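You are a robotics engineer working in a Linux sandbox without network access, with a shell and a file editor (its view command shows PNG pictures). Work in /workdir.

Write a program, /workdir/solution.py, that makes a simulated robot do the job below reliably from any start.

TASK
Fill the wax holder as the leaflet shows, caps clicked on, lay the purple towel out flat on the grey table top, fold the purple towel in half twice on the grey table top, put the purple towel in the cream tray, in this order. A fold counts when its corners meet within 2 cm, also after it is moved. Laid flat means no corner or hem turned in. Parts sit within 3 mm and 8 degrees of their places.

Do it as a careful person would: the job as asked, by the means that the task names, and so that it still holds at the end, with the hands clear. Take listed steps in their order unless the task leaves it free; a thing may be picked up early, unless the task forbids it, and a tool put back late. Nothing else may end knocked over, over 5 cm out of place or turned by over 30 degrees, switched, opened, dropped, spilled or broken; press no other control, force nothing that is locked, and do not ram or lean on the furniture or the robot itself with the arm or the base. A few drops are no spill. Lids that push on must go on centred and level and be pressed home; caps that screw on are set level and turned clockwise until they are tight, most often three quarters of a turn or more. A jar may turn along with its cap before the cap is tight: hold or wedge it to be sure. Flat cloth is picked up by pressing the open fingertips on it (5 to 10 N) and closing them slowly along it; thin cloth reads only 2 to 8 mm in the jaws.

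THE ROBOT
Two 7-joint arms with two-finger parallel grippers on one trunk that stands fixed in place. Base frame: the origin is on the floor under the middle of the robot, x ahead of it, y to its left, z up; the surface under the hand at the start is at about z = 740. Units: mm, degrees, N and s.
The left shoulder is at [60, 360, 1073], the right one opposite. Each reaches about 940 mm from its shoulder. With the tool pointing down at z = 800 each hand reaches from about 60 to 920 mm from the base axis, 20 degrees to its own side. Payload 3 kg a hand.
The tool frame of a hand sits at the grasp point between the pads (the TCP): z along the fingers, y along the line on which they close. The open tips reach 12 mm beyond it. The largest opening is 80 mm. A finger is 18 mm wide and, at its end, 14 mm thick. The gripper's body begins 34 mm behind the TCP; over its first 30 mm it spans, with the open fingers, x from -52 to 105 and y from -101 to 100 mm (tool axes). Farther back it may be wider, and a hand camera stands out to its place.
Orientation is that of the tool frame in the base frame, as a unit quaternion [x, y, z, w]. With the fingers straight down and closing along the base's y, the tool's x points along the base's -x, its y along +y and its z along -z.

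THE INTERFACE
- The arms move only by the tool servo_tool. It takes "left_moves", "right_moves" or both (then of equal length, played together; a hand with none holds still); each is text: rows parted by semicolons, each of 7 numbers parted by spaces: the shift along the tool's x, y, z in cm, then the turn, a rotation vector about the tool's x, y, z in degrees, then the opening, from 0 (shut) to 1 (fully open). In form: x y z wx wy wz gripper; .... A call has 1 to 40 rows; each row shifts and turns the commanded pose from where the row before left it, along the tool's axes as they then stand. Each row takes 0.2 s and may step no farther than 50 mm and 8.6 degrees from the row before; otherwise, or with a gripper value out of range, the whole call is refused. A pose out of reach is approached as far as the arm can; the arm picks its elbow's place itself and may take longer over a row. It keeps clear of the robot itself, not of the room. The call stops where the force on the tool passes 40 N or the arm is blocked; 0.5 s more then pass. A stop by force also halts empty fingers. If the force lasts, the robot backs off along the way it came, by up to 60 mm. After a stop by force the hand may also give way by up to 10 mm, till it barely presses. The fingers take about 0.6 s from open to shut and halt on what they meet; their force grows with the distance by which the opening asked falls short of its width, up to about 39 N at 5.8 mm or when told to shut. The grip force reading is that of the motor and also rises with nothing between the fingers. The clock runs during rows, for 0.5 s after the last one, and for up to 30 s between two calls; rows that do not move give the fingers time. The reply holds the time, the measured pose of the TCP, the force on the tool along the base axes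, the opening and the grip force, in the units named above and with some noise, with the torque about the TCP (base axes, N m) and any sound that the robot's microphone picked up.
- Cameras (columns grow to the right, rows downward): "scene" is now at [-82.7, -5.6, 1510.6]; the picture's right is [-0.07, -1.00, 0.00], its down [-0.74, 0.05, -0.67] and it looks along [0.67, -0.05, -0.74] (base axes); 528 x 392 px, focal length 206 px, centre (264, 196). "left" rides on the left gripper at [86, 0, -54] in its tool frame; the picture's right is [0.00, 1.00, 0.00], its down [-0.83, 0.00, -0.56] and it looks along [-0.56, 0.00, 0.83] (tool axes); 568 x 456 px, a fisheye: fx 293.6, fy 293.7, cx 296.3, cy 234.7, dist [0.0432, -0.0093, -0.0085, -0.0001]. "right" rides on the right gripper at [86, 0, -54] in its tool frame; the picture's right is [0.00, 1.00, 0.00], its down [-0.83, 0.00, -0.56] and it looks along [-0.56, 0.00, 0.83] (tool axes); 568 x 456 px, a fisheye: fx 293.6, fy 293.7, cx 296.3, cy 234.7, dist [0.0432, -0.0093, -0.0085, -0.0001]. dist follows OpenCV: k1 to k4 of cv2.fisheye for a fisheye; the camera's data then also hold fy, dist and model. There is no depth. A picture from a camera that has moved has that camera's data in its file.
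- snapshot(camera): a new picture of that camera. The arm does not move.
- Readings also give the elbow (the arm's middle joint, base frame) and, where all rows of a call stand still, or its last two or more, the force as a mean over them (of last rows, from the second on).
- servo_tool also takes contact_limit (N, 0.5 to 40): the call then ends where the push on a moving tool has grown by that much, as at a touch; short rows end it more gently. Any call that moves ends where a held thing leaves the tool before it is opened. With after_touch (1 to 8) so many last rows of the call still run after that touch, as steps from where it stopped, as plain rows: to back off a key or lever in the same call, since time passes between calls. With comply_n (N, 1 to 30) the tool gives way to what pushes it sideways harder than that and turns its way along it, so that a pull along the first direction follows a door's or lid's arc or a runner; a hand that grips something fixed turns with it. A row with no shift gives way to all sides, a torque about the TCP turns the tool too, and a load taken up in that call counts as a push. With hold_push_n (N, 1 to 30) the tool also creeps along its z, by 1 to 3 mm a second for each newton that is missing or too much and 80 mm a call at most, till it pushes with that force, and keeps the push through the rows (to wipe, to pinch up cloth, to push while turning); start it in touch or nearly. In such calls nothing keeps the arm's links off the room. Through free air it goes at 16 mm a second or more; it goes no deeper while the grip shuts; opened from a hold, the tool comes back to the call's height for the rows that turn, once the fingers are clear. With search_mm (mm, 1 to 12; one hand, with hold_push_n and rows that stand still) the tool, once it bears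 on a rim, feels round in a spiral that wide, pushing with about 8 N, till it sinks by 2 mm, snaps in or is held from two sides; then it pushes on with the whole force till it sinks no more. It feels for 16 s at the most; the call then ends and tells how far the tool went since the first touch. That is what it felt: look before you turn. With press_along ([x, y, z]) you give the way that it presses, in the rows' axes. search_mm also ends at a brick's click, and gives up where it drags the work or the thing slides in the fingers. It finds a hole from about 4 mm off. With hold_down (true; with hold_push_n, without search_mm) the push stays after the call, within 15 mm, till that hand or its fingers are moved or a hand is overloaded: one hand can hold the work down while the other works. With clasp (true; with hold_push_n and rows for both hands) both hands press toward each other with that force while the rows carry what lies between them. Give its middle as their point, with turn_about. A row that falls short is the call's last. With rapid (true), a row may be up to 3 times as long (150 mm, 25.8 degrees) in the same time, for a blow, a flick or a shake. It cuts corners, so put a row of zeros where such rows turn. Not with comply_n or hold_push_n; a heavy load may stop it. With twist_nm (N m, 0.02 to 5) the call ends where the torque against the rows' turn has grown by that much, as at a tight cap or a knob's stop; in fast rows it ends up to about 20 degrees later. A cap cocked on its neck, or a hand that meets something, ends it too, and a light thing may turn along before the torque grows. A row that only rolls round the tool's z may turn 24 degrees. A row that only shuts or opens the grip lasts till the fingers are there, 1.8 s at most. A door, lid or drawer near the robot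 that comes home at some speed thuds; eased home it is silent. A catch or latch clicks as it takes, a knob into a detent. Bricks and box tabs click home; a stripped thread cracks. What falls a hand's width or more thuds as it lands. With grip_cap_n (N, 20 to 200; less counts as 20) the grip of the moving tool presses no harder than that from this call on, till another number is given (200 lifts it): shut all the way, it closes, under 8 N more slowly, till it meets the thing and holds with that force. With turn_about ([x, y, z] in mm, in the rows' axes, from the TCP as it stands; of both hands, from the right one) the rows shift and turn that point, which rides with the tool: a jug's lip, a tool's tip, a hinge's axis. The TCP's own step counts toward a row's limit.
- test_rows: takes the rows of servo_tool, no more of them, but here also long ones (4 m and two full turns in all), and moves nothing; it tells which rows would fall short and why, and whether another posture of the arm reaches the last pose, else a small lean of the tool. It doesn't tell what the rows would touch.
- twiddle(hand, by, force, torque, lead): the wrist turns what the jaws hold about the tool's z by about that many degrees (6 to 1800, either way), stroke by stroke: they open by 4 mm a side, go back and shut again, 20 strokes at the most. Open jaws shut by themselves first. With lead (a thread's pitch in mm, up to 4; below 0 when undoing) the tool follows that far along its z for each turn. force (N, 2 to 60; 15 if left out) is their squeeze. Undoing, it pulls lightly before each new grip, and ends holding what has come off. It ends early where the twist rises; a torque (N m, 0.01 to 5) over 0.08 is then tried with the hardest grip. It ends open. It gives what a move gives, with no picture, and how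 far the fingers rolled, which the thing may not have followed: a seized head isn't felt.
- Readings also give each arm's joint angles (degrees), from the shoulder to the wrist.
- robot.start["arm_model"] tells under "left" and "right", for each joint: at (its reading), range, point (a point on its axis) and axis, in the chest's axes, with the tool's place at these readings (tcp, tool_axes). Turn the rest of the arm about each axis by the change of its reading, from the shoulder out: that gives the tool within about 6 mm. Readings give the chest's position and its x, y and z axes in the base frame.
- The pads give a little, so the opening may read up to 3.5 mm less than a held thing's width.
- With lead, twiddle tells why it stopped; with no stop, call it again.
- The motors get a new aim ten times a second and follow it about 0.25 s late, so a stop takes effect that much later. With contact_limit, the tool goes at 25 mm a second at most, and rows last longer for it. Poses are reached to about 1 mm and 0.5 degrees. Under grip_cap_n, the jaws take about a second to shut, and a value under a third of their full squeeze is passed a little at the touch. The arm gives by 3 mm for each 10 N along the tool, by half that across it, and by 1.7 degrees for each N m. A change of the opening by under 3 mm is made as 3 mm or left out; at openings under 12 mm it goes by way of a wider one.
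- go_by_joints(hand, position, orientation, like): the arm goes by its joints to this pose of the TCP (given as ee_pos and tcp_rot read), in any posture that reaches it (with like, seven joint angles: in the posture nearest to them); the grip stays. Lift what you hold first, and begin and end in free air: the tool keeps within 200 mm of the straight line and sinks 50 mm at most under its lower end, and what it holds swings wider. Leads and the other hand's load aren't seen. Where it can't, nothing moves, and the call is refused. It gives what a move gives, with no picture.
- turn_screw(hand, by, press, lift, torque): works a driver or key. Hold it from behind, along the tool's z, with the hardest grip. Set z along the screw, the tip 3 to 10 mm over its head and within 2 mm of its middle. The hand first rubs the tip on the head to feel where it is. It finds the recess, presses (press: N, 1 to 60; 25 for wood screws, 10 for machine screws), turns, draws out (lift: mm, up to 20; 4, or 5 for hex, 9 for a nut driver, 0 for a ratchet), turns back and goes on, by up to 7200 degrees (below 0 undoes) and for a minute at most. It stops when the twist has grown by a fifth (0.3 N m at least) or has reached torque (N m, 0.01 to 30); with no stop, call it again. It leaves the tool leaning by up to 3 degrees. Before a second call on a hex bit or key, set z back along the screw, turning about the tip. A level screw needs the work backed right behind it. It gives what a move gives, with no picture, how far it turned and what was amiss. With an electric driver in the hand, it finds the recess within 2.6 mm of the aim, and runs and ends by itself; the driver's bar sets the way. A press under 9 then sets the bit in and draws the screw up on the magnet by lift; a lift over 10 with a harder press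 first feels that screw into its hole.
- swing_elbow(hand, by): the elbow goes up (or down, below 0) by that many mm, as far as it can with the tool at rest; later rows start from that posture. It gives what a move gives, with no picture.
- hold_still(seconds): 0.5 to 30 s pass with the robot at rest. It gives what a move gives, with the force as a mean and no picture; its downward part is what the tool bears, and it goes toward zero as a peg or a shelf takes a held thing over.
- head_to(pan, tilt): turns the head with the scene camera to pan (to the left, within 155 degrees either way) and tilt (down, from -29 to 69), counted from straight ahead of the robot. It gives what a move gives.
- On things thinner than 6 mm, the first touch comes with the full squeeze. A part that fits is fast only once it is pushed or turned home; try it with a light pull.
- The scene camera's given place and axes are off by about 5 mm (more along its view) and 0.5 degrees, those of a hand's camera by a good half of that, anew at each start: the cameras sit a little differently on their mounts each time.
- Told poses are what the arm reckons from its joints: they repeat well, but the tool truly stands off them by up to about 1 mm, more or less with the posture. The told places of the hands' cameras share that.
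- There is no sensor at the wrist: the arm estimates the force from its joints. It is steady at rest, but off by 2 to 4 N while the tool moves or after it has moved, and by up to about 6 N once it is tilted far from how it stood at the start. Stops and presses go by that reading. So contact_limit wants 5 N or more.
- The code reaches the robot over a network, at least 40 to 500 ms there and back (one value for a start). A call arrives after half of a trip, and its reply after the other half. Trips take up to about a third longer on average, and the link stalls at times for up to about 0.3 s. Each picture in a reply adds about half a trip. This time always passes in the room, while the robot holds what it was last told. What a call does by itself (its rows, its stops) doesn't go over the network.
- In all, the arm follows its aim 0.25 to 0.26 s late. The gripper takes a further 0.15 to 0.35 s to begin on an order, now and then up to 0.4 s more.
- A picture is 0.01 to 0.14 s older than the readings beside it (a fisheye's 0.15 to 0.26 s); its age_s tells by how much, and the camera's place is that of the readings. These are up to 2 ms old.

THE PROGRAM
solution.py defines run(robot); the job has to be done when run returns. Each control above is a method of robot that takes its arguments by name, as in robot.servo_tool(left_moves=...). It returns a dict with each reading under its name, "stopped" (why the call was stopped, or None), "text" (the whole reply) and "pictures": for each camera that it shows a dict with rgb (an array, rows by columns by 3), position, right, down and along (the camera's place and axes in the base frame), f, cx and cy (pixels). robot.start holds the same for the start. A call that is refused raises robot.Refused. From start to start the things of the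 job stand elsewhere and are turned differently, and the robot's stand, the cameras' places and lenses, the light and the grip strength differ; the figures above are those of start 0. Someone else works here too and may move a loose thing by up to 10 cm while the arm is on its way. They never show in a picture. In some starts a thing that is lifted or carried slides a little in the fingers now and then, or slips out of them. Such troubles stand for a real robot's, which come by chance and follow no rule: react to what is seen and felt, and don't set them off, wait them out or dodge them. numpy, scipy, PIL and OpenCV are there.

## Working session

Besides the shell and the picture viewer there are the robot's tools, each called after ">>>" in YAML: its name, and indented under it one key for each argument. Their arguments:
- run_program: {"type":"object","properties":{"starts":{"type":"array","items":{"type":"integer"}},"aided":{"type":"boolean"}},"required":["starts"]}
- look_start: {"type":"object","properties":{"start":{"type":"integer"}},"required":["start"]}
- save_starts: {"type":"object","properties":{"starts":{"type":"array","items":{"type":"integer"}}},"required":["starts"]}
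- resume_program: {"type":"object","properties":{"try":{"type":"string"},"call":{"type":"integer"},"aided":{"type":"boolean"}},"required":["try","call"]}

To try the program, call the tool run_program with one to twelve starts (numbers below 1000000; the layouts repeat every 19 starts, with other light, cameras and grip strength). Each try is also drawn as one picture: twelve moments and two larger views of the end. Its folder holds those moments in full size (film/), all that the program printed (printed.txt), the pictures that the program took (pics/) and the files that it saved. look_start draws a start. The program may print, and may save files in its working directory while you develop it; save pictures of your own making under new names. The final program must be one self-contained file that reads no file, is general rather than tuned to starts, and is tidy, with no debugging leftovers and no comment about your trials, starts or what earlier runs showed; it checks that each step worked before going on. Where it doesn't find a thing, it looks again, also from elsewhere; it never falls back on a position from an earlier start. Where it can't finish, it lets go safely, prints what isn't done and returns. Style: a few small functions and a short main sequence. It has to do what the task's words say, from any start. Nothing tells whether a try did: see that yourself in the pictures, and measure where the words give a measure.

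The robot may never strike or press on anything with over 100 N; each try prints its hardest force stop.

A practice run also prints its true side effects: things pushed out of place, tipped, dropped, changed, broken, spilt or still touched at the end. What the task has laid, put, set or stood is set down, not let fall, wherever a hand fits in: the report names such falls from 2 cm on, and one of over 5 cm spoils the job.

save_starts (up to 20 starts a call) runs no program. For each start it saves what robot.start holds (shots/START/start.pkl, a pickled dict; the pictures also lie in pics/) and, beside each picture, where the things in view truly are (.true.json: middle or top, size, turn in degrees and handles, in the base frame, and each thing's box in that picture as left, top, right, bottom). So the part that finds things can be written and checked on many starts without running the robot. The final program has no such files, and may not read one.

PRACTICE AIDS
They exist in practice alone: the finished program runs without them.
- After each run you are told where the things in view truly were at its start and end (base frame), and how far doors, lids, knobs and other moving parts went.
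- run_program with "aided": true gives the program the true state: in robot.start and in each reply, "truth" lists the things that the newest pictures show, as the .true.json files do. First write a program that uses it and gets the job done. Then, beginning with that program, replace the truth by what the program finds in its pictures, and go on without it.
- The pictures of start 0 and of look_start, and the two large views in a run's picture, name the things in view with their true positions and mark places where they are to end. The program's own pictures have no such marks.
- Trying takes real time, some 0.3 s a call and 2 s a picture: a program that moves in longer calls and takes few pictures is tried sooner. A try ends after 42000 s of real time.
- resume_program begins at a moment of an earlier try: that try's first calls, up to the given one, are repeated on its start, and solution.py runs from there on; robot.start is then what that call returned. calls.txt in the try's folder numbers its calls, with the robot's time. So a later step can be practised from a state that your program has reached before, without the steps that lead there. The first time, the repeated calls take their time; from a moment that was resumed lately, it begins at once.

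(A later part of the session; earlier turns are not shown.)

```bash
cd /workdir && cat src/e_holder.py
```

```text
# ---------------------------------------------------------------- the table

# Where the hands look over the table from: x, y, yaw and tilt.
STATIONS = [(540, 330, 0, -15), (720, 380, 0, -10), (680, 200, -90, -15), (700, 300, -170, -20),
            (560, 520, -90, -15), (500, 120, -30, -15), (640, -20, -30, -10), (800, 150, -20, 0)]
Hold = namedtuple("Hold", "hand part pose width side first_seen")


class Part:
    def __init__(self, kind, seat):
        self.kind, self.seat = kind, standing(seat[0], seat[1], 0, seat[2])
        self.pose, self.placed, self.snapped = None, False, not kind.hollow


class Bench:
    """What is known of the things on the table, and the one hand that works among them at a time."""

    def __init__(self, rig):
        self.rig, self.hand = rig, "right"
        self.parts = [Part(*step) for step in STEPS]
        self.corner = self.holder = self.leaflet = self.tray = self.hold = None
        self.cloth = np.zeros((0, 3))

    def tool(self):
        return self.rig.tool(self.hand)

    def load(self):
        """The kind and the pose in the tool frame of what the working hand holds, as a list."""
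        return [(self.hold.part.kind, self.hold.pose)] if self.hold and self.hold.hand == self.hand else []

    def things(self, without=()):
        found = [(HOLDER, self.holder), (LEAFLET, self.leaflet), (TRAY, self.tray)]
        for part in self.parts:
            pose = self.holder * part.seat if part.placed else part.pose
            found.append((part.kind, None if part in without else pose))
        return [(kind, pose) for kind, pose in found if pose is not None and kind not in without]

    def in_view(self, without=()):
        """The things that may hide something in a picture, the held part too."""
        return self.things(without) + [(kind, self.tool() * pose) for kind, pose in self.load()]

    def space(self, without=(), hand=None):
        points = [pose.apply(kind.skin) for kind, pose in self.things(without)]
        return Space(hand or self.hand, np.concatenate([self.cloth, *points]))

    def filled_holder(self):
        return Kind("holder", HOLDER.solids + [solid.shifted(part.seat.pos) for part in self.parts if part.placed
                                               for solid in part.kind.solids])

    def base_of(self, part):
        """The part that a cap goes on."""
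        return next((other for other in self.parts[:self.parts.index(part)]
                     if np.allclose(other.seat.pos[:2], part.seat.pos[:2])), None)

    def route_to(self, end):
        return self.space().route(self.tool(), end, *[pose.apply(kind.skin) for kind, pose in self.load()])

    def move(self, ways, **limits):
        arrived = self.rig.move({self.hand: ways}, **{"step": 30, **limits})
        if self.load() and self.rig.width(self.hand) < 5:
            self.hold = None
            self.rig.wait(3)
            raise Surprise("the part slipped out")
        return arrived

    def follow(self, ways, **limits):
        if not self.move(ways, **limits):
            raise Surprise("the hand did not arrive")

    def rise(self):
        self.move([Way(self.tool().pos + 30 * UP)], step=8)
        self.move([Way(at(self.tool().pos, max(self.tool().pos[2], ABOVE_PARTS + 25)))])

    def park(self):
        self.move(self.route_to(Pose(np.array([480.0, 520 * SIDE[self.hand], HIGH]), facing()))[:-1], step=45)
        if not self.load():
            self.rig.unwind(self.hand)

    def use(self, hand):
        """Give the table to one hand; the other waits at its side."""
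        if hand != self.hand:
            self.park()
            self.hand = hand
        if self.rig.wound(hand) and not self.load():
            self.park()

    def look_from(self, tool):
        """A picture from a pose, or from above it where there is no room."""
        ways = self.route_to(tool)[:None if self.space().cost(tool, 80) < 25 else -1]
        self.move([ways[0], ways[1]._replace(opening=None if self.load() else 80), *ways[2:]], step=45)
        return self.rig.look(self.hand)

    def views_from(self, stations, height=HIGH):
        return [self.look_from(Pose(at(place, height), facing(yaw, tilt))) for *place, yaw, tilt in stations]


def calibrated(views, holder, things=(), slack=ON_TABLE):
    """Learn how a camera sits on its hand from its views of the holder; return the holder's pose."""
    for _ in range(3):
        holder, score, _ = fit(views, HOLDER, holder, things, slack, calibrate=True)
    if score > 0.5:
        return holder
    views[0].mount[:] = 0


def calibrate_right(bench):
    for height in (950, 1000, HIGH):
        bench.use("right")
        out = (bench.holder.pos - SHOULDER["right"]) * [1, 1, 0]
        short = max(150, np.linalg.norm(out) - 700)
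        x, y, _ = bench.holder.pos - short * unit(out)
        tilt = heading([height - 720, short + 86]) - 48
        views = bench.views_from([(x, y, heading(out) + turn, tilt) for turn in (-55, 0, 55)], height)
        if calibrated(views, bench.holder, bench.things([HOLDER]), np.zeros(6)):
            return
        survey(bench)
    raise Failed("the right hand's camera does not show the holder")


def find_tray(bench):
    """Find the tray by its light floor."""
    bench.use("right")
    x, views = max(bench.corner[0] + 230, 440), []
    for y in (-380, -260, -500):
        views += bench.views_from([(x, y, 0, -25), (x - 40, y + 50, 90, -25)])
        light = evidence(views, "white", 4) * (room_on_table(bench.corner, bench.things([TRAY])) > 24)
        outline = largest_patch(light > 0.35 * ndimage.uniform_filter(light, 25).max(), GRID)
        middle, sides, yaw = cv2.minAreaRect(outline.astype(np.float32))
        if np.allclose(sorted(sides), [215, 255], atol=28):
            bench.tray = standing(*middle, wrap(yaw + 90 * (sides[0] < sides[1]), 180))
            return
    raise Failed("the tray can't be found")


def survey(bench, calibrate=False):
    """Find the holder and all things round it afresh, from more places if one of them is missing."""
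    bench.use("left")
    for stations in (STATIONS[:4], STATIONS, STATIONS[3:]):
        views = bench.views_from(stations)
        missing = find_fixtures(bench, views)
        if calibrate and not missing:
            x, y = max(bench.holder.pos[0], 420), bench.holder.pos[1]
            near = bench.views_from([(x, y, -120, -10), (x, y, -10, -10)], ABOVE_PARTS + 15)
            bench.holder = calibrated(views + near, bench.holder)
        missing = missing or ("holder" if bench.holder is None else find_parts(bench, views))
        if not missing:
            return
    raise Failed("the %s can't be found" % missing)


def find_fixtures(bench, views):
    """Find the table's edge, the towel, the leaflet and the holder; name what is missing."""
    if bench.corner is None:
        bench.corner = table_corner(views)
    bench.cloth = np.concatenate([
        np.insert(GRID[::3, ::3][evidence(views, "purple", height)[::3, ::3] > 0.6], 2, TABLE + height, axis=1)
        for height in LEVELS[:4]])
    leaflet, holder = search(views, LEAFLET, bench.corner, count=5), search(views, bench.filled_holder(), bench.corner)
    if leaflet.score > 0.25:
        bench.leaflet = leaflet.pose
    if holder.score > 0.35:
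        bench.holder = holder.pose
    return "holder" if holder.score <= 0.35 else "leaflet" if bench.leaflet is None else None


def find_parts(bench, views):
    """Find the loose parts, the tall ones first; name one that is missing."""
    loose = [part for part in bench.parts if not part.placed and not (bench.hold and bench.hold.part is part)]
    for part in loose:
        part.pose = None
    for part in sorted(loose[::-1], key=lambda part: -part.kind.height):
        found = search(views, part.kind, bench.corner, bench.things())
        if found.score > (0.55 if part.kind.hollow else 0.4):
            part.pose = found.pose
    if loose and loose[0].pose is None and not bench.hold:
        loose[0].placed = on_its_seat(bench, loose[0], views)
    return next((part.kind.name for part in loose if part.pose is None and not part.placed), None)


def on_its_seat(bench, part, views):
    """Whether the views show the part where it belongs."""
    seat, kind = bench.holder * part.seat, part.kind.in_shade
    found = fit(views, kind, seat, bench.things([part]), slack=[1, 1, 2, 1, 1, 1])
    off = (seat.inv() * found.pose).apply(kind.middle) - kind.middle
    return found.score > 0.3 and np.linalg.norm(off) < 4


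# ---------------------------------------------------------------- the holder

def free_spots(bench, part, hand):
    """A few roomy places on the table within easy reach of the left hand and of the given one."""
    room = room_on_table(bench.corner, bench.things([part]))
    room = np.minimum(room, cKDTree(np.r_[bench.cloth[:, :2], [[0, 0]]]).query(GRID)[0])
    awkward = sum(abs(np.linalg.norm(GRID - SHOULDER[one][:2], axis=2) - 560).clip(130) for one in ("left", hand))
    worth = room.clip(max=120) + room / 100 - awkward / 3
    peaks = np.argwhere((worth == ndimage.maximum_filter(worth, 15)) & (room > 45))
    return [GRID[tuple(peak)] for peak in sorted(peaks, key=lambda peak: -worth[tuple(peak)])[:3]]


def best_hand(bench, part):
    """The hand that reaches a part's seat most easily, and at what cost."""
    options = []
    for hand, extra in (("left", 0), ("right", 45)):
        space, seat = bench.space([part, bench.base_of(part)], hand), bench.holder * part.seat
        for grip in ways_to_hold(part.kind):
            if not grip.side and grip.cost + extra < min(options, default=[150])[0]:
                seatings = space.seatings(part.kind, grip.tool.inv(), grip.width, seat)
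                options += [(grip.cost + cost + extra, hand) for cost, _ in seatings[:1]]
    return min(options, default=(np.inf, "left"))


def placings(bench, part, held, width, side, spots, detour):
    """Where the tool can leave a held part: on its seat or, dearer, on the table for a better grip."""
    seats = [] if side else bench.space([part, bench.base_of(part)]).seatings(
        part.kind, held, width, bench.holder * part.seat)
    tables = bench.space([part]).set_downs(part.kind, held, width, spots)
    return [(cost, tool, True) for cost, tool in seats[:3]] + [(cost + detour, tool, False) for cost, tool in tables[:2]]


def choose_grip(bench, part):
    """The easiest grip with which an arm can also go on to put the part down."""
    least, seater = best_hand(bench, part)
    if np.isinf(least):
        raise Failed("the place of the %s can't be reached" % part.kind.name)
    spots = free_spots(bench, part, seater)[:1 if part.pose.tilt() < 45 else 3]
    for hand in sorted(SIDE, key=lambda hand: hand != seater):
        grips, plans = ranked(bench.space([part], hand).grips(part.kind, part.pose)), []
        if grips:
            bench.use(hand)
        for grip in grips:
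            options = placings(bench, part, grip.tool.inv() * part.pose, grip.width, grip.side, spots, least + 110)
            plans += [(grip.cost + cost, grip, tool) for cost, tool, _ in options]
        for _, grip, tool in ranked(plans)[:40]:
            load = (grip.tool.inv() * part.pose).apply(part.kind.skin)
            if bench.rig.can(hand, bench.route_to(grip.tool) + bench.space([part]).route(grip.tool, tool, load)):
                return grip
    raise Failed("the %s can't be reached" % part.kind.name)


def held_pose(view, kind, pose):
    """A gripped part's pose in the tool frame, as the hand's camera sees it."""
    found = fit([view], kind.in_shade, view.tool * pose, slack=[0.5, 0.5, 0.5, 0, 0, 0], reaches=(6, 3, 2))
    return view.tool.inv() * found.pose


def slide_of(view, kind, pose):
    """How far a gripped part has slid from a pose, down or along the fingers, in the tool frame."""
    start = view.tool * pose
    fits = [fit([view], kind.in_shade, frame * nudge([0, 0, by, 0, 0, 0]) * frame.inv() * start,
                slack=[0.1, 0.1, 1, 0, 0, 0], frame=frame, reaches=(4, 2))
            for frame in (Pose(start.pos, DOWN), view.tool) for by in range(0, 31, 3)]
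    best = max(fits, key=lambda found: found.score)
    slide = view.tool.rot.inv().apply(best.pose.pos - start.pos)
    return slide * (best.score > fits[0].score + 0.1 or np.linalg.norm(fits[0].pose.pos - best.pose.pos) < 2)


def pick_up(bench, part):
    grip = choose_grip(bench, part)
    rig, hand, kind = bench.rig, bench.hand, part.kind
    top = part.pose.apply(kind.skin)[:, 2].max()
    ways = bench.route_to(grip.tool.raised(top + 30 - grip.tool.pos[2]))
    bench.follow([ways[0], ways[1]._replace(opening=grip.width + 14), *ways[2:]])
    turnable = not kind.round or 45 < part.pose.tilt() < 135
    found = fit([rig.look(hand)], kind, part.pose, bench.things([part]), slack=[5, 5, 0, 0, 0, 5 * turnable])
    if found.score < 0.3 or np.linalg.norm(found.pose.pos - part.pose.pos) > 8:
        raise Surprise("the %s is not where it was" % kind.name)
    aim = found.pose * part.pose.inv() * grip.tool
    bench.follow([Way(at(aim.pos, rig.pos(hand)[2]), aim.rot), Way(aim.pos)], contact_limit=8)
    rig.stay([hand], 0)
    if abs(rig.width(hand) - grip.width) > 4:
        rig.stay([hand], grip.width + 14)
        raise Surprise("the %s is not in the jaws" % kind.name)
    view = rig.look(hand)
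    off = aim.inv() * view.tool
    held = (aim * nudge(np.r_[off.pos, off.rot.as_rotvec(degrees=True)] * [1, 0, 1, 0, 1, 0])).inv() * found.pose
    bench.hold = Hold(hand, part, held, grip.width, grip.side, held_pose(view, kind, held))
    part.pose = None


def note_sliding(bench, view):
    hold = bench.hold
    slide = slide_of(view, hold.part.kind, hold.first_seen)
    if np.linalg.norm(slide) > 2:
        shift = Pose(slide, Rotation.identity())
        bench.hold = hold._replace(pose=shift * hold.pose, first_seen=shift * hold.first_seen)


def let_go(bench, room):
    bench.rig.stay([bench.hand], bench.hold.width + room)
    bench.hold = None
    bench.rise()


def set_on_table(bench, tool):
    bench.follow(bench.route_to(tool.raised(25)))
    bench.move([Way(*tool.raised(-5))], step=3, contact_limit=6)
    let_go(bench, 20)


def seen_seat(bench, part, view):
    """Where the part is to go, from a close view of the holder and, for a cap, of the part below it."""
    found = fit([view], HOLDER, bench.holder, bench.in_view([HOLDER]), slack=[5, 5, 0, 0, 0, 3])
    if found.score < 0.4 or np.linalg.norm(found.pose.pos - bench.holder.pos) > 10:
        raise Surprise("the holder is not where it was")
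    bench.holder, base = found.pose, bench.base_of(part)
    if not base:
        return bench.holder * part.seat
    below = fit([view], base.kind, bench.holder * base.seat, bench.in_view([base]),
                slack=[0.3, 0.3, 0, 0, 0, 0.5], reaches=(4, 2))
    return below.pose * base.seat.inv() * part.seat


def aim_at(seat, hold, tool):
    """The pose of the tool, turned as little as may be, that puts the held part on the seat."""
    spin = heading((seat.inv() * tool * hold.pose).rot.apply([1, 0, 0]))
    return seat * standing(0, 0, spin if hold.part.kind.round else spin - wrap(spin, 180), 0) * hold.pose.inv()


def lower_in(bench, part, tool):
    """Lower the held part onto its seat, trying a little aside where it meets a rim."""
    rig, base = bench.rig, bench.base_of(part)
    rim = (base.seat.pos[2] + base.kind.height if base else HOLDER.height) - part.seat.pos[2]
    for aside in ((0, 0), (0, 0), (1.6, 0), (-1.6, 0), (0, 1.6), (0, -1.6), (3.2, 0), (-3.2, 0)):
        bench.follow([Way(*tool.raised(rim + 6))], step=15)
        tool = aim_at(seen_seat(bench, part, rig.look(bench.hand)), bench.hold, tool)
        aim = Pose(tool.pos + about("z", heading(tool.rot.apply([1, 0, 0]))).apply([*aside, 0]), tool.rot)
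        bench.follow([Way(*aim.raised(rim + 4))])
        bench.move([Way(*aim.raised(-2))], step=3, contact_limit=9)
        if bench.tool().pos[2] < tool.pos[2] + (rim - 4 if base else 8):
            return
        bench.move([Way(at(bench.tool().pos, tool.pos[2] + rim + 35))], step=10)
        note_sliding(bench, rig.look(bench.hand))
        tool = aim_at(bench.holder * part.seat, bench.hold, tool)
    raise Surprise("the %s does not go in" % part.kind.name)


def press(bench, force):
    """Press straight down; tell whether a cap snapped home."""
    snapped = bench.rig.heard("snap")
    bench.rig.stay([bench.hand], rows=8, hold_push_n=force, press_along=bench.tool().rot.inv().apply(-UP).tolist())
    return snapped or bench.rig.heard("snap")


def put_down(bench):
    """Put the held part on its seat or, where this grip does not allow that, on the table."""
    hand, part, held, width, side, _ = bench.hold
    bench.use(hand)
    least, seater = best_hand(bench, part)
    options = ranked(placings(bench, part, held, width, side, free_spots(bench, part, seater), min(least, 150) + 110))
    tool, seated = next(((tool, seated) for _, tool, seated in options if bench.rig.can(hand, bench.route_to(tool))),
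                        (None, False))
    if tool is None:
        raise Failed("there is no place for the %s" % part.kind.name)
    bench.follow(bench.route_to(tool)[:-1])
    view = bench.rig.look(hand)
    note_sliding(bench, view)
    if not seated:
        set_on_table(bench, (tool * held * bench.hold.pose.inv()))
        return survey(bench)
    lower_in(bench, part, aim_at(seen_seat(bench, part, view), bench.hold, tool))
    part.snapped = part.snapped or press(bench, 26)
    let_go(bench, 8)
    part.placed = on_its_seat(bench, part, [bench.rig.look(hand)]) or not part.snapped
    if not part.placed:
        raise Surprise("the %s does not sit right" % part.kind.name)


def press_cap_home(bench, part):
    """Press a cap that sits loose with the shut fingertips, till it snaps or is felt to be home."""
    bench.use(best_hand(bench, part)[1])
    seat = bench.holder * part.seat
    tips = Pose((part.kind.height + 12) * UP, facing())
    for _, tool in bench.space([part, bench.base_of(part)]).seatings(part.kind, tips.inv(), 0, seat)[:1]:
        ways = bench.route_to(tool.raised(30))
        bench.follow([ways[0], ways[1]._replace(opening=0), *ways[2:]])
        bench.move([Way(*tool.raised(-4))], step=3, contact_limit=6)
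        part.snapped = press(bench, 30)
        bench.rise()
    part.placed = on_its_seat(bench, part, [bench.look_from(bench.tool())])
    if not part.placed:
        raise Surprise("the %s does not sit right" % part.kind.name)


def fill_holder(bench):
    for part in bench.parts:
        lost = False
        for _ in range(12):
            try:
                if lost:
                    lost = survey(bench)
                if not part.placed:
                    if not bench.hold:
                        pick_up(bench, part)
                    put_down(bench)
                if part.placed and not part.snapped:
                    press_cap_home(bench, part)
            except Surprise as surprise:
                print("looking again:", surprise)
                lost = True
            if part.placed and part.snapped:
                break
        else:
            raise Failed("the %s is not in its place" % part.kind.name)
```

```bash
cd /workdir && cat src/c_vision.py src/d_plan.py
```

```text
# ---------------------------------------------------------------- seeing

# Middle of the hue, its tolerance and the least saturation.
HUES = {"yellow": (42, 13, 0.62), "wood": (30, 14, 0.33), "pink": (344, 20, 0.25),
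        "green": (132, 35, 0.25), "blue": (210, 20, 0.25), "purple": (268, 26, 0.18)}
LIT_FROM_ABOVE = ("white", "dark")
CELL = 4.0
GRID = np.stack(np.meshgrid(np.arange(140, 1200, CELL), np.arange(-700, 800, CELL), indexing="ij"), -1)
LEVELS = (8, 22, 40, 62, 88)
ON_TABLE = np.array([30, 30, 0, 0, 0, 30])
MOUNT_SLACK = np.array([3, 3, 6, 0.3, 0.3, 0.3])


def sample(image, pixels):
    flat = pixels.reshape(-1, pixels.shape[-2], 2).astype(np.float32)
    values = cv2.remap(image, flat, None, cv2.INTER_LINEAR, borderMode=cv2.BORDER_REPLICATE)
    return values.reshape(pixels.shape[:-1] + image.shape[2:])


def light_of(rgb):
    """The colour cast of a picture and the brightness of what is grey in it."""
    pixels, cast = rgb[::3, ::3][rgb[::3, ::3].max(2) > 45], 1
    hues = pixels / pixels.mean(1, keepdims=True)
    for tolerance in (0.24, 0.18, 0.14):
        spread = np.ptp(hues / cast, axis=1)
        grey = spread < max(tolerance, np.percentile(spread, 20))
        cast = np.median(hues[grey], axis=0)
    return cast, np.median(pixels[grey])


class View:
    """A picture from a hand's camera; mount is the correction of the camera's told place."""

    def __init__(self, picture, tool, opening, mount):
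        self.lens, self.tool, self.mount, self.maps = picture, tool, mount, {}
        axes = np.array([picture["right"], picture["down"], picture["along"]], float)
        self.told = Pose(np.array(picture["position"], float), Rotation.from_matrix(axes.T))
        self.hand = [block(low - [1, 1, 0], high + 1) for low, high in [BODY[0], *fingers(opening + 2)]]
        rgb = picture["rgb"].astype(np.float32)
        soft = cv2.GaussianBlur(rgb, (0, 0), 0.9)
        cast, self.level = light_of(soft)
        self.rgb, self.soft = rgb / cast, soft / cast

    def camera(self, change=np.zeros(6)):
        return self.told * nudge(self.mount + change)

    def project(self, points, change=np.zeros(6)):
        local = self.camera(change).inv().apply(points)
        radius = np.hypot(local[..., 0], local[..., 1]) + 1e-9
        angle = np.arctan2(radius, local[..., 2]).clip(max=1.3)
        scale = angle * np.polyval([*self.lens["dist"][::-1], 1], angle ** 2) / radius
        focal, centre = [self.lens["f"], self.lens["fy"]], [self.lens["cx"], self.lens["cy"]]
        return local[..., :2] * scale[..., None] * focal + centre

    def sees(self, points, things=()):
        """Whether each point is in the picture and hidden neither by the hand nor by the things."""
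        pixels, eye = self.project(points), self.camera().pos
        seen = ((pixels > 5) & (pixels < np.array(self.rgb.shape[1::-1]) - 6)).all(1)
        seen &= np.linalg.norm(pixels - [self.lens["cx"], self.lens["cy"]], axis=1) < 1.03 * self.lens["f"]
        for solids, pose in [(self.hand, self.tool)] + [(kind.solids, pose) for kind, pose in things]:
            into = pose.inv()
            for solid in solids:
                seen[seen] = ~solid.blocks(into.apply(eye), into.apply(points[seen]))
        return seen

    def likeness(self, colour):
        """How much each pixel has of a colour: about 0 on the table and 1 on a thing of that colour."""
        if colour not in self.maps:
            low, high = self.soft.min(2), self.soft.max(2)
            if colour in ("dark", "shaded"):
                value = -np.log(high + 8) / 0.45
            elif colour == "grey":
                value = (high - low < 0.1 * high + 2) & (abs(np.log((high + 1) / self.level) + 0.1) < 0.5)
            elif colour == "white":
                around = cv2.medianBlur(high.clip(0, 255).astype(np.uint8), 131)
                value = (np.log((low + 8) / (np.minimum(around, self.level) + 8)) / 0.45).clip(0)
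            else:
                middle, tolerance, least = HUES[colour]
                hue = cv2.cvtColor(self.soft, cv2.COLOR_RGB2HSV)[..., 0]
                value = (2.5 * (1 - abs(wrap(hue - middle)) / tolerance)).clip(0, 1)
                value *= (((high - low) / (high + 4) - least) / 0.2 + 0.5).clip(0, 1)
            self.maps[colour] = value.astype(np.float32)
        return self.maps[colour]

    def level_plane(self, grid, height):
        """Where a grid's points at a height above the table are in the picture, and which are seen."""
        key = (*grid[0, 0], height)
        if key not in self.maps:
            points = np.dstack([grid, np.full(grid.shape[:2], TABLE + height)])
            seen = self.sees(points[1::3, 1::3].reshape(-1, 3)).reshape(points[1::3, 1::3].shape[:2])
            seen = cv2.resize(seen.astype(np.uint8), grid.shape[1::-1], interpolation=cv2.INTER_NEAREST)
            self.maps[key] = self.project(points), seen
        return self.maps[key]


def evidence(views, colour, height):
    """The mean likeness that the views give to the grid's points at a height."""
    total, count = 0, 0
    for view in views:
        pixels, seen = view.level_plane(GRID, height)
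        total, count = total + seen * sample(view.likeness(colour), pixels).clip(max=1.4), count + seen
    return (total / np.maximum(count, 1.5)).astype(np.float32)


def outline_in(view, solid, pose, things):
    """The marks on a solid's outline that a view shows, and the outward direction at each in the picture."""
    eye = pose.inv().apply(view.camera().pos)
    shown = solid.normals @ eye > solid.offsets
    if solid.colour in LIT_FROM_ABOVE:
        shown &= pose.rot.apply(solid.normals)[:, 2] > 0.3
    first, second = shown[solid.faces].T
    chosen = np.flatnonzero(first != second)
    chosen = chosen[view.sees(pose.apply(solid.marks[chosen]), things)]
    marks, faces = solid.marks[chosen], solid.faces[chosen]
    one, other = solid.normals[faces[:, 0]], solid.normals[faces[:, 1]]
    run = np.cross(one, other) * np.where(first[chosen], 1, -1)[:, None]
    along = view.project(pose.apply(marks + run)) - view.project(pose.apply(marks))
    return marks, along[:, ::-1] * [-1, 1] / np.linalg.norm(along, axis=1)[:, None]


def find_edges(view, colour, pixels, outward, reach):
    """Look along the outward directions for where a colour ends: how far off, and how plainly."""
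    steps = np.arange(-reach - 2.5, reach + 2.6, 0.5)
    line = pixels[:, None] + steps[:, None] * outward[:, None]
    likeness = sample(view.likeness(colour), line)
    drop = (likeness[:, 1:-9] - likeness[:, 9:-1] + likeness[:, 3:-7] - likeness[:, 7:-3]) / 1.7
    drop = abs(drop) if colour == "shaded" else drop
    best = (drop * (1 - 0.4 * (steps[5:-5] / reach) ** 2)).argmax(1)
    index = np.arange(len(best))
    window = sample(view.rgb, line)[index[:, None], best[:, None] + np.arange(11)]
    inside, outside = window[:, :2].mean(1, keepdims=True), window[:, -2:].mean(1, keepdims=True)
    share = ((window - outside) * (inside - outside)).sum(2) / (((inside - outside) ** 2).sum(2) + 1e-6)
    off = steps[best + 5] + (share.sum(1) / 2 - 2.75).clip(-2, 2)
    return off, (drop[index, best] / 0.4 - 0.25).clip(0, 1)


def matches(views, kind, pose, things, reach):
    """For each view and solid: its marks, their outward directions, the edges found and their weights."""
    found = []
    for view, solid in product(views, [solid for solid in kind.solids if solid.colour]):
        marks, outward = outline_in(view, solid, pose, [(kind, pose), *things])
        if len(marks):
            pixels = view.project(pose.apply(marks))
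            off, weight = find_edges(view, solid.colour, pixels, outward, reach)
            found.append((view, marks, outward, pixels + off[:, None] * outward, weight))
    return found


def misses(found, pose, change=np.zeros(6)):
    return np.concatenate([((view.project(pose.apply(marks), change) - edges) * outward).sum(1)
                           for view, marks, outward, edges, _ in found])


Fit = namedtuple("Fit", "pose score seen")


def fit(views, kind, pose, things=(), slack=ON_TABLE, frame=None, reaches=(12, 8, 4, 2), calibrate=False):
    """Draw a thing's pose to the edges in the views, within the slack along and about a frame's axes.

    The score is the share of its visible outline that meets an edge; seen counts the marks on that outline.
    """
    frame = frame or Pose(pose.apply(kind.middle), about("z", 0))
    slack = np.r_[slack, MOUNT_SLACK * calibrate]
    free, state, local = np.flatnonzero(slack), np.zeros(12), frame.inv() * pose

    def moved(by):
        return frame * nudge(by[:6]) * local

    for reach in reaches:
        found = matches(views, kind, moved(state), things, reach)
        if not found:
            return Fit(pose, 0.0, 0)
        plain = np.concatenate([match[-1] for match in found])
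        miss = misses(found, moved(state), state[6:])
        slopes = np.array([misses(found, moved(state + step), (state + step)[6:]) - miss
                           for step in 0.1 * np.eye(12)[free]]).T / 0.1
        step, firmness = np.zeros(len(free)), 1 / slack[free] ** 2
        for spread in reach * np.array([1, 0.5, 0.25, 0.25]):
            weight = plain / (1 + ((miss + slopes @ step) / spread) ** 2) / max(spread, 1.5) ** 2
            step = -np.linalg.solve(slopes.T * weight @ slopes + np.diag(firmness),
                                    slopes.T * weight @ miss + firmness * state[free])
        state[free] += step
    if calibrate:
        views[0].mount += state[6:]
    return Fit(moved(state), np.mean(plain * np.exp(-((miss + slopes @ step) / 1.6) ** 2)), len(plain))


def largest_patch(mask, grid):
    """The outline of the largest patch in a mask, as points of the mask's grid."""
    opened = cv2.morphologyEx(mask.astype(np.uint8), cv2.MORPH_OPEN, np.ones((3, 3)))
    outlines = cv2.findContours(opened, cv2.RETR_EXTERNAL, cv2.CHAIN_APPROX_NONE)[0]
    cells = max(outlines, key=cv2.contourArea, default=np.zeros((1, 1, 2), int))[:, 0]
    return grid[cells[:, 1], cells[:, 0]]


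def table_corner(views):
    """The x of the table's near edge and the y of its left edge."""
    def first_step(grey):
        steps = [grey[i:i + 20].mean() / 2 + grey[i:i + 4].mean() - grey[i - 4:i].mean() for i in range(4, 130)]
        return 4 + int(np.argmax(steps))

    grey = evidence(views, "grey", 0)
    row = first_step(grey[:, abs(GRID[0, :, 1] - 200) < 250].mean(1))
    return GRID[row, -1 - first_step(grey[row + 10:row + 80, ::-1].mean(0))] + [-CELL / 2, CELL / 2]


def guesses(views, kind, rest, room, count):
    """The likeliest poses of a thing that rests in a given way, where there is room for it."""
    body = kind.solids[0]
    top = rest.apply(body.corners)[:, 2].max() - TABLE
    heights = [h for h in LEVELS if h < top]
    if body.colour == "white":
        heights = heights[-1:] if top < 50 else heights[:1]
    half = int(np.linalg.norm(rest.apply(kind.skin)[:, :2], axis=1).max() / CELL) + 4
    patch = np.stack(np.mgrid[-half:half + 1, -half:half + 1], -1) * CELL
    layers = [evidence(views, body.colour, h) for h in heights]
    upright = rest.tilt() < 1
    yaws = np.arange(-90, 90, 4 if half > 25 else 15)
    if kind is LEAFLET or kind.round and upright:
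        yaws = np.arange(-20, 21, 2) if kind is LEAFLET else [0]
    scores = np.zeros((len(yaws), *GRID.shape[:2]), np.float32)
    for (i, yaw), (height, layer) in product(enumerate(yaws), zip(heights, layers)):
        points = np.dstack([patch, np.full(patch.shape[:2], TABLE + height)])
        shape = (body.depth((standing(0, 0, yaw, 0) * rest).inv().apply(points)) > 0).astype(np.uint8)
        inner, outer = shape - cv2.erode(shape, np.ones((7, 7))), cv2.dilate(shape, np.ones((7, 7))) - shape
        if kind is LEAFLET:
            inner[half:], outer[half:] = 0, 0
        scores[i] += cv2.filter2D(layer, -1, inner / inner.sum() - outer / outer.sum()) / len(heights)
    best = scores.max(0) * (room > 0.45 * np.ptp(rest.apply(body.corners)[:, :2], axis=0).min())
    peaks = np.argwhere((best == ndimage.maximum_filter(best, 9)) & (best > max(0.08, best.max() / 3)))
    turns = (0, 180) if body.colour == "wood" or not upright else (0,) if len(yaws) != 12 else (0, 30, -30, 90)
    for (i, j), turn in product(sorted(peaks, key=lambda peak: -best[tuple(peak)])[:count], turns):
        yield standing(*GRID[i, j], yaws[scores[:, i, j].argmax()] + turn, 0) * rest


def room_on_table(corner, things):
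    """For each cell of the grid, how far it is from the table's edges and from the things."""
    area = (abs(GRID - corner - TABLE_SIZE * [0.5, -0.5]) < TABLE_SIZE / 2 + 10).all(2).astype(np.uint8)
    for kind, pose in things:
        cells = (pose.apply(kind.skin)[:, 1::-1] - GRID[0, 0, ::-1]) / CELL
        cv2.fillConvexPoly(area, cv2.convexHull(np.round(cells).astype(np.int32)), 0)
    return ndimage.distance_transform_edt(area) * CELL


def search(views, kind, corner, things=(), count=3):
    """The best fit of a thing that lies anywhere on the table, clear of the other things."""
    room = room_on_table(corner, things)
    fits = [fit(views, kind, pose, things, reaches=(12, 8, 4))
            for rest in kind.rests for pose in guesses(views, kind, rest, room, count)]
    fits = sorted((found for found in fits if found.seen >= 20), key=lambda found: -found.score)[:4]
    fits = [fit(views, kind, found.pose, things, reaches=(6, 3, 2)) for found in fits]
    return max(fits, key=lambda found: found.score, default=Fit(None, 0.0, 0))


# ---------------------------------------------------------------- planning

Grip = namedtuple("Grip", "cost tool width side")


def corners_of(boxes):
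    return np.array([corner for low, high in boxes for corner in product(*zip(low, high))])


def gap(boxes, points):
    """The least distance from the boxes to the points."""
    points = points[(points ** 2).sum(1) < 260 ** 2]
    outside = np.maximum(boxes[:, None, 0] - points, points - boxes[:, None, 1]).clip(0)
    return np.sqrt((outside ** 2).sum(-1).min(initial=1e4))


def ranked(options):
    return sorted((option for option in options if np.isfinite(option[0])), key=lambda option: option[0])


def strain(hand, tool):
    """How awkward a pose of the tool is for the arm; infinite where it is out of reach."""
    axis, offset = tool.rot.apply(UP), tool.pos - SHOULDER[hand]
    out = unit(offset * [1, 1, 0])
    wrist = offset - 207 * axis - 88 * unit(np.cross(axis, np.cross(UP, out)))
    roll = lean_and_yaw(hand, *tool)[1] - heading(out) + 45 * SIDE[hand]
    cramped = max(0, 250 - wrist @ out)
    if cramped > 80 or np.linalg.norm(wrist) > 716 or abs(roll) > 158:
        return np.inf
    stretched = max(0, np.linalg.norm(wrist) - 680)
    return stretched + cramped / 2 + max(0, abs(roll) + cramped - 120) / 2 + abs(roll) / 50


@lru_cache
def ways_to_hold(kind):
    """Grips in a part's own frame, from its top and, for a cap, from its open end too."""
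    found = []
    for side, height, tilt in product((0,) if kind.round else (0, 90), kind.grips, range(-180, 180, 5)):
        if abs(tilt) <= 65 or kind.hollow and abs(tilt) >= 120:
            outline = [solid for solid in kind.solids if solid.foot < height - 8][-1].outline
            width = np.ptp(outline[:, int(side == 0)])
            tool = Pose((height if abs(tilt) < 90 else kind.height - height) * UP, facing(side, tilt))
            skin = tool.inv().apply(kind.skin)
            if gap(BODY, skin) > 2.5 and gap(fingers(width + 2), skin) > 0.3:
                found.append(Grip(abs(wrap(tilt, 180)) + 1.5 * (height - kind.grips[0]), tool, width, side))
    return found


class Space:
    """The room that a hand has among obstacles, which are given as points."""

    def __init__(self, hand, obstacles):
        self.hand, self.obstacles = hand, obstacles

    def cost(self, tool, opening):
        """The cost of a pose of the hand; infinite where it can't be there."""
        cost = strain(self.hand, tool)
        if np.isinf(cost) or tool.apply(corners_of(fingers(opening)))[:, 2].min() < TABLE + 1:
            return np.inf
        room = min(tool.apply(corners_of(BODY))[:, 2].min() - TABLE,
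                   gap(np.concatenate([BODY, fingers(opening)]), tool.inv().apply(self.obstacles)))
        return np.inf if room < 3 else cost + 60 * np.exp(-room / 8)

    def grips(self, kind, pose):
        """For each way to hold a part, the easiest pose of the tool that takes it where it is."""
        turned = [pose * standing(0, 0, spin, 0) for spin in kind.spins]
        if kind.round and pose.tilt() > 45 and pose.tilt() < 135:
            turned = [one for one in turned if abs(one.rot.apply([0, 1, 0])[2]) < 0.05]
        for grip in ways_to_hold(kind):
            options = []
            for tool in (one * grip.tool for one in turned):
                if tool.tilt() < 119 or abs(tool.rot.apply([0, 1, 0])[2]) > 0.05:
                    continue
                lift = max(0, TABLE + 2.5 - tool.apply(corners_of(fingers(grip.width)))[:, 2].min(),
                           TABLE + 5 - tool.apply(corners_of(BODY))[:, 2].min())
                if lift < (5 if pose.tilt() < 45 else 9):
                    cost = grip.cost + self.cost(tool.raised(lift), grip.width + 14) + 2 * lift
                    options.append(grip._replace(cost=cost, tool=tool.raised(lift)))
            yield from ranked(options)[:1]

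    def seatings(self, kind, held, width, seat):
        """Poses of the tool that put a held part on its seat, the easiest first."""
        tools = [seat * standing(0, 0, spin, 0) * held.inv() for spin in kind.spins]
        return ranked((self.cost(tool, width + 8), tool) for tool in tools if tool.tilt() > 110)

    def set_downs(self, kind, held, width, spots):
        """Poses of the tool that stand a held part on the table, or lay it down if it is held upside down."""
        rest = kind.rests[int(held.tilt() < 90)]
        turns = [rest.rot * about("z", spin) * held.rot.inv() for spin in kind.spins]
        level = min(turns, key=lambda rot: 3 * abs(rot.apply([0, 1, 0])[2]) + rot.apply(UP)[2])
        if abs(level.apply([0, 1, 0])[2]) > 0.15:
            return []
        tilt = np.degrees(np.arctan2(-level.apply([1, 0, 0])[2], -level.apply(UP)[2]))
        depth, _, height = np.ptp((facing(0, tilt) * held.rot).apply(kind.skin), axis=0)
        settles = 0.6 * heading([height, depth]) * kind.hollow  # from this lean a cap drops level by itself
        options = []
        for spot, yaw, lean in product(spots, range(0, 360, 45), {0, settles / 2, settles}):
            tool = Pose(0 * UP, facing(yaw, tilt - lean * np.sign(tilt)))
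            points = (tool * held).apply(kind.skin)
            tool = Pose(at(spot - points.mean(0)[:2], TABLE - points[:, 2].min()), tool.rot)
            options.append((self.cost(tool, width + 20) + lean + abs(tilt) / 2, tool))
        return ranked(options)

    def eased(self, tool):
        """The pose shifted toward or away from the shoulder, to where the arm turns the hand freely."""
        out = (tool.pos - SHOULDER[self.hand]) * [1, 1, 0]
        reach = np.linalg.norm(out)
        return Pose(tool.pos + out * (np.clip(reach, 400, 620) / reach - 1), tool.rot)

    def route(self, start, end, load=None):
        """Ways from one pose to another: up, across above all parts and clear of the obstacles, and down.

        The load is given as points in the tool frame; it is allowed to hang lower than it was gripped.
        """
        boxes = np.array([*BODY, *fingers(80)] + ([] if load is None else [[load.min(0), load.max(0)]]))
        stops = [start, self.eased(start), self.eased(end), end]
        poses = path(self.hand, Way(*start), [Way(*stop) for stop in stops], 25, 12)
        hang = min(pose.rot.apply(corners_of(boxes))[:, 2].min() for pose in poses) - 25 * (load is not None)
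        for height in np.arange(max(ABOVE_PARTS - hang, start.pos[2], end.pos[2]), 1250, 15):
            frames = (Pose(at(pose.pos, height), pose.rot) for pose in poses)
            if all(gap(boxes, frame.inv().apply(self.obstacles)) > 10 for frame in frames):
                break
        return [Way(at(stop.pos, height), stop.rot) for stop in stops] + [Way(*end)]
```

```bash
cd /workdir && cat dev/b.sh dev/t.sh dev/hook.py dev/tw.py dev/main1.py dev/main2.py dev/x1.py; ls dev; cat dev/cl.py
```

```text
cd /workdir; cat src/a_core.py src/b_things.py src/c_vision.py src/d_plan.py src/e_*.py src/f_*.py dev/hook.py dev/truthy.py dev/run1.py "$@" 2>/dev/null > solution.py; python3 -c "import solution"
cd /workdir; cat src/a_core.py src/b_things.py src/c_vision.py src/d_plan.py src/e_*.py src/f_*.py dev/data.py dev/truthy.py ${1:-/tmp/m.py} 2>/dev/null > /tmp/t_$$.py; [ $# -gt 0 ] && shift; OMP_NUM_THREADS=1 OPENBLAS_NUM_THREADS=1 python3 /tmp/t_$$.py "$@"


# ================================================================ dev hooks
import os, time, pickle
VERB = False
def run_no(): return int(os.getcwd().split('/')[-1].split('_')[0])
def start_no(): return int(os.getcwd().split('start')[-1].split('_')[0])
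def r1(v): return str(np.round(np.asarray(v, float), 1).tolist()).replace(' ', '')
TRUTH = {}
class Spy:
    def __init__(s, robot): s.r = robot; s.start = robot.start; s.Refused = robot.Refused; s.n = 0; s.k = 0; s.note(robot.start); s.log = open('log.txt', 'w')
    def note(s, r):
        seen = {}; s.truth = r.get('truth') or []
        for t in r.get('truth', []) or []: seen.setdefault(t['name'], []).append(t)
        TRUTH.update(seen); s.seen = seen
    def __getattr__(s, name):
        f = getattr(s.r, name)
        def call(**kw):
            r = f(**kw); s.n += 1
            if name == 'snapshot': s.note(r)
            known = ('time', 'left_', 'right_', 'chest', 'head pan', 'left joints', 'right joints', 'stops so far')
            e = [l for l in r['text'].split('\n') if not l.startswith(known)]
            line = '%d %s %s' % (s.n, name, {k: v for k, v in kw.items() if not k.endswith('moves')})
            for h in ('left', 'right'):
                if h + '_moves' in kw and h + '_ee_pos' in r:
                    line += ' | %s n%d %s F%s w%s/%s j%s' % (h[0], kw[h + '_moves'].count(';') + 1, r1(r[h + '_ee_pos']), r1(r[h + '_contact_force']), r[h + '_grip_width'], r[h + '_gripper_force'], str(np.round(r[h + '_joint angles']).astype(int).tolist()).replace(' ', ''))
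            line += ' t%s %s' % (r.get('time'), e if name != 'snapshot' else '')
            s.log.write(line + '\n'); s.log.flush()
            if VERB: print(line)
            return r
        return call
def say(rig, *a):
    print(*a); rig.robot.log.write('   # ' + ' '.join(map(str, a)) + '\n')
def own(rig=None):
    t = [t for t in SPY[0].truth if 'towel' in t['name']]
    return (np.array(t[0]['own_corners']), t[0].get('lies_open')) if t else (None, None)
def ri(a): return str(np.round(np.asarray(a, float)).astype(int).tolist()).replace(' ', '')
_ov = overlook
def overlook(bench, height=4):
    o = _ov(bench, height); c = corners_in(o); t, op = own()
    s = 'OVER d%03d seen %s sides %s area %.3f' % (SPY[0].k, ri(c), ri(sides_of(c)), cv2.contourArea(o.astype(np.float32)) / 409 / 296)
    if t is not None: s += ' own %s open %s' % (ri(t), op)
    print(s); LOG(s); return o
trace('choose_corners', lambda a, r: [(h, '%.0f' % t.doubt, ri(t.point), ri(heading(t.outward))) for h, t in r])
trace('lies_flat', lambda a, r: r)
for n in ('spin', 'pinch', 'hang_and_lay'): trace(n)
def resumed(robot, folder):
    SPY.append(Spy(robot)); rig = Rig(SPY[0]); bench = Bench(rig)
    st = pickle.load(open('../%s/state.pkl' % folder, 'rb'))
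    P = lambda p: None if p is None else Pose(p[0], Rotation.from_quat(p[1]))
    bench.corner = np.array([st[0], 600.]) if np.ndim(st[0]) == 0 else st[0]
    bench.holder, bench.leaflet, bench.tray = map(P, st[1:4]); rig.mount.update(st[4])
    for p in bench.parts: p.placed = p.snapped = True
    bench.towel = np.array([bench.corner[0] + 190, bench.tray.pos[1] + 340])
    return bench
def run(robot):
    SPY.append(Spy(robot)); rig = Rig(SPY[0]); t0 = time.time()
    bench = Bench(rig)
    try:
        survey(bench, calibrate=True); calibrate_right(bench); find_tray(bench); LOG('tray ' + ps(bench.tray)); fill_holder(bench)
    except Failed as e: print('FAILED', e)
    print('placed', sum(p.placed for p in bench.parts), 'real %.0f' % (time.time() - t0))
    if bench.hold: return
    bench.use('right'); LOG('TOWEL VIEWS')
    x, y = bench.cloth[:, :2].mean(0)
    bench.views_from([(x + 60, y, 0, -25), (x, y + 40, 90, -20), (x + 120, y + 100, 60, -25), (x + 20, y - 20, -60, -20)], 960)
    bench.park()
    pickle.dump((bench.front, bench.holder, bench.leaflet, bench.tray, rig.mount), open('state.pkl', 'wb')) if 0 else None
    tp = lambda p: None if p is None else (p.pos, p.rot.as_quat())
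    pickle.dump((bench.front, tp(bench.holder), tp(bench.leaflet), tp(bench.tray), rig.mount, SPY[0].n), open('state.pkl', 'wb'))
def run(robot):
    bench = resumed(robot, '036_start%d' % start_no())
    lay_flat(bench)
def truth_own(rig, cam='scene'):
    rig.robot.snapshot(camera=cam); return own()[0]
def run(robot):
    bench = resumed(robot, '036_start147'); rig = bench.rig; h = 'right'
    V = [(23, 48, 0, 7, 10), (30, 48, 0, 7, 1), (30, 48, 0, 7, 10), (30, 48, 0, 10, 10), (22, 76, 0, 7, 1), (30, 64, 0, 7, 1), (34, 80, 0, 7, 1),
         (20, 52, 90, 7, 1), (26, 64, 90, 7, 1), (24, 48, 45, 7, 1)]
    point, out = np.array([557., -4]), unit([-.97, .24])
    for inside, opening, turn, push, rows in V:
        rig.move({h: [Way(at(point - 23 * out, 850), facing(heading(out) + 180), 48)]})
        tip = min(tips_of(towel_outline([rig.look(h)], point, 5)), key=lambda t: t.doubt + np.linalg.norm(t.point - point))
        point, out = tip.point, tip.outward; p = own()[0][3]
        t = Pose(at(point - inside * out, PINCH_LEVEL), facing(heading(out) + 180 + turn))
        rig.move({h: [Way(*t.raised(80), opening), Way(*t.raised(30), opening)]}, step=25)
        rig.move({h: [Way(*t)]}, step=5, contact_limit=10)
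        rig.stay([h], rows=4, hold_push_n=push); z = rig.pos(h)[2]; t0 = rig.now['time']; n = rows
        for k in range(3):
            rig.now = rig.robot.servo_tool(**{h + '_moves': '; '.join('0 0 0 0 0 0 %.3f' % g for g in np.linspace(opening / 80, 0, n + 1)[1:])}, hold_push_n=push); n = 1
            if not rig.now['stopped']: break
        rig.opening[h] = 0; dt = rig.now['time'] - t0
        rig.move({h: [Way(t.pos + 40 * UP)]}, step=15)
        rig.look(h); w = rig.width(h); off = (rig.pos(h) - own()[0][3])
        rig.move({h: [Way(t.pos + 10 * UP)]}, step=15)
        rig.stay([h], 32, rows=3)
        rig.move({h: [Way(t.pos + 90 * UP)]}, step=15)
        rig.look(h)
        print((inside, opening, turn, push, rows), 'z', z, 'dt %.1f' % dt, 'w', w, 'off', ri(off), 'moved', ri(own()[0][3] - p), SPY[0].k)
a.png
b.png
b.sh
base.py
cl.py
data.py
e1.py
e10.py
e11.py
e12.py
e13.py
e14.py
e15.py
e16.py
e17.py
e18.py
e2.py
e3.py
e4.py
e5.py
e6.py
e7.py
e8.py
e9.py
geo.py
hook.py
layouts.py
m1.py
m2.py
m3.py
m4.py
m5.py
main1.py
main2.py
p1.py
p2.py
run1.py
sc0.png
sc10.png
sheet.py
t.sh
truthy.py
tw.py
v1.py
v2.py
v3.py
x1.py
VERB = False
def run_no():
    import os
    return int(os.getcwd().split('/')[-1].split('_')[0])
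def rep(b, tag, cam='left'):
    c = towel(b, cam); l = b.last
    if c is None: c = towel(b, 'scene')
    print(tag, 'L', np.round(l['left_ee_pos']).astype(int), l['left_grip_width'], 'R', np.round(l['right_ee_pos']).astype(int), l['right_grip_width'], 'STOP' if l['stopped'] else '', 'own', str(c.astype(int).tolist()).replace(' ', ''), 'outl', str(sort4(outline(b))[:, :2].astype(int).tolist()).replace(' ', ''), 'spread %.0f' % max(np.linalg.norm((p - q)[:2]) for p in c for q in c))
    return c
def scoop(b, aims, w, tau, push=8, z0=752):
    z = z0 + (w / 2 + 14) * np.sin(np.radians(tau))
    b.go(**{h: [([p[0], p[1], 840], R, w / 80), ([p[0], p[1], 790], R), ([p[0], p[1], z + 4], R, None, 4)] for h, (p, R) in aims.items()})
    still(b, list(aims), w / 80, w / 80, 4, hold_push_n=push)
    for k in range(3):
        still(b, list(aims), w / 80, 0, 1, hold_push_n=push)
        if not b.last['stopped']: break
def both(b, pts, L=0, **kw):
    b.go(left=[([p[0], p[2], p[4]], side('left', p[5], L), p[6]) for p in pts], right=[([p[1], p[3], p[4]], side('right', p[5], L), p[6]) for p in pts], **kw)
def fold(b, ay, T, D, W, drag, short, dy, rise, zend, endp, push=8, L=0, z0=752):
    towel(b, 'right')
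    FR, FL, NL, NR = sort4(outline(b))
    u = unit((NL - NR) * [1, 1, 0])
    pl = NL + [D, 0, 0] - ay * u; pr = NR + [D, 0, 0] + ay * u
    b.go(left=[([pl[0], pl[1] + 60, 900], side('left', T, L))], right=[([pr[0], pr[1] - 60, 900], side('right', T, L))])
    scoop(b, {'left': (pl, side('left', T, L)), 'right': (pr, side('right', T, L))}, W, T, push, z0)
    rep(b, 'scooped'); b.snap('right')
    yl, yr = pl[1], pr[1]; x0 = pl[0] - drag
    both(b, [(pl[0], pr[0], yl, yr, 776, T, 0), (x0, x0, yl, yr, 776, T, 0)], L, step=15)
    c = rep(b, 'dragged'); b.snap('right')
    FR, FL, NL, NR = sort4(outline(b))
    Xl, Xr = FL[0] - short[0], FR[0] - short[1]
    pts = []
    for a in np.linspace(0, 1, 9)[1:]:
        pts.append((x0 + (Xl - x0) * a, x0 + (Xr - x0) * a, yl + a * (FL[1] - ay - yl + dy), yr + a * (FR[1] + ay - yr + dy), 776 + (zend - 776) * a + rise * np.sin(np.pi * a), T + (endp - T) * a, 0))
    both(b, pts, L, step=16); rep(b, 'over'); b.snap('right')
    still(b, ['left', 'right'], 0, 0.5, 1)
    p = pts[-1]
    both(b, [(p[0] + 20, p[1] + 20, p[2], p[3], 850, endp, .5)], L, step=15)
    rep(b, 'end')
    b.go(left=[([470, 220, 950], down(-50, 10), 1)], right=[([590, -50, 920], down(0, -20), 1)])
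    rep(b, 'view', 'right')
def spin(b, to, by=97):
    towel(b, 'right')
    FR, FL, NL, NR = o = sort4(outline(b)); m = o.mean(0)
    v = unit(((FL + NL) - (FR + NR)) * [1, 1, 0])
    yaw = np.degrees(np.arctan2(v[1], v[0])) - 90
    b.go(left=[([450, 280, 950], down(-50, 10))], right=[([m[0], m[1], 850], down(yaw), 1), ([m[0], m[1], 785], down(yaw)), ([m[0], m[1], 762], down(yaw), None, 3)])
    still(b, ['right'], 1, 1, 3, hold_push_n=4)
    z = b.pose('right')[0][2]
    b.go(right=[([*to, z], down(by))], turn=6, hold_push_n=4)
    b.go(right=[([*to, 850], down(by)), ([560, -50, 950], down(0, -20), 1)])
    rep(b, 'spun', 'right')
def carry(b, tray, T=6, D=20, W=56, off=0):
    rep(b, 'before', 'right')
    FR, FL, NL, NR = sort4(outline(b))
    p = (NL + NR) / 2 + [D, off, 0]
    R = side('right', T, 0)
    b.go(left=[([450, 280, 950], down(-50, 10))], right=[([p[0], p[1], 900], R)])
    scoop(b, {'right': (p, R)}, W, T, 8, 757)
    rep(b, 'scooped')
    b.go(right=[([p[0] + 40, p[1], 830], R), ([p[0] + 100, p[1], 950], R)], step=20)
    rep(b, 'hanging')
    R = down(0)
    x, y = tray
    b.go(right=[([x, y - 55, 950], R)], step=25, turn=6)
    rep(b, 'over')
    b.go(right=[([x, y - 55, 900], R), ([x, y - 25, 850], R), ([x, y + 15, 800], R), ([x, y + 45, 775], R)], step=15)
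    rep(b, 'down'); b.snap('right')
    still(b, ['right'], 0, 0.5, 1)
    b.go(right=[([x, y + 50, 850], R), ([x, y, 930], down(0, -20), 1)], step=20)
    rep(b, 'end', 'right')
def carry_corner(b, tray, inset=28):
    c = rep(b, 'before', 'right')
    m = c.mean(0)
    p = m + inset * unit([-1, -1, 0])
    R = down(45)
    b.go(left=[([450, 280, 950], down(-50, 10))], right=[([p[0], p[1], 900], R)])
    scoop(b, {'right': (p, R)}, 80, 0, 6, 752)
    rep(b, 'scooped'); b.snap('right')
    d = unit([-148, -204, 0]); p[2] = 0
    b.go(right=[(p + 5 * d + [0, 0, 800], R), (p + 50 * d + [0, 0, 900], R), (p + 130 * d + [0, 0, 1020], R)], step=20)
    rep(b, 'hanging'); b.snap('scene')
    R = down(-45); d = unit([-204, 148, 0])
    e = np.array([tray[0] + 82, tray[1] - 54, 0])
    b.go(right=[(e + 175 * d + [0, 0, 1020], R)], step=25, turn=6)
    rep(b, 'over'); b.snap('scene')
    b.go(right=[(e + 175 * d + [0, 0, 980], R), (e + 110 * d + [0, 0, 910], R), (e + 40 * d + [0, 0, 830], R), (e + [0, 0, 768], R)], step=15)
    rep(b, 'down'); b.snap('right')
    still(b, ['right'], 0, 0.8, 1)
    b.go(right=[(e + [0, 0, 850], R), ([*tray, 930], down(0, -20), 1)], step=20)
    rep(b, 'end', 'right')
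def carry_edge(b, tray, T=8, D=16, W=64, along=45):
    c = rep(b, 'before', 'right')
    m = c.mean(0)
    p = m + [-along, -D, 0]
    R = down(0) * Rot.from_euler('x', T, degrees=True)
    assert R.apply([0, 0, 1])[1] < 0
    b.go(left=[([450, 280, 950], down(-50, 10))], right=[([p[0], p[1], 900], R)])
    scoop(b, {'right': (p, R)}, W, T, 10, 753)
    rep(b, 'scooped'); b.snap('right')
    d = unit([0, -1, 0]); p[2] = 0
    b.go(right=[(p + 5 * d + [0, 0, 800], R), (p + 50 * d + [0, 0, 900], R), (p + 110 * d + [0, 0, 990], R)], step=20)
    rep(b, 'hanging'); b.snap('scene')
    R = down(90); d = unit([1, 0, 0])
    e = np.array([tray[0] - 75, tray[1] + 74 - along, 0])
    b.go(right=[(e + 140 * d + [0, 0, 990], R)], step=25, turn=6)
    rep(b, 'over'); b.snap('scene')
    b.go(right=[(e + 140 * d + [0, 0, 940], R), (e + 90 * d + [0, 0, 890], R), (e + 35 * d + [0, 0, 825], R), (e + [0, 0, 775], R)], step=15)
    rep(b, 'down'); b.snap('right')
    still(b, ['right'], 0, 0.6, 1)
    b.go(right=[(e + [-10, 0, 850], R), ([*tray, 930], down(0, -20), 1)], step=20)
    rep(b, 'end', 'right')
```

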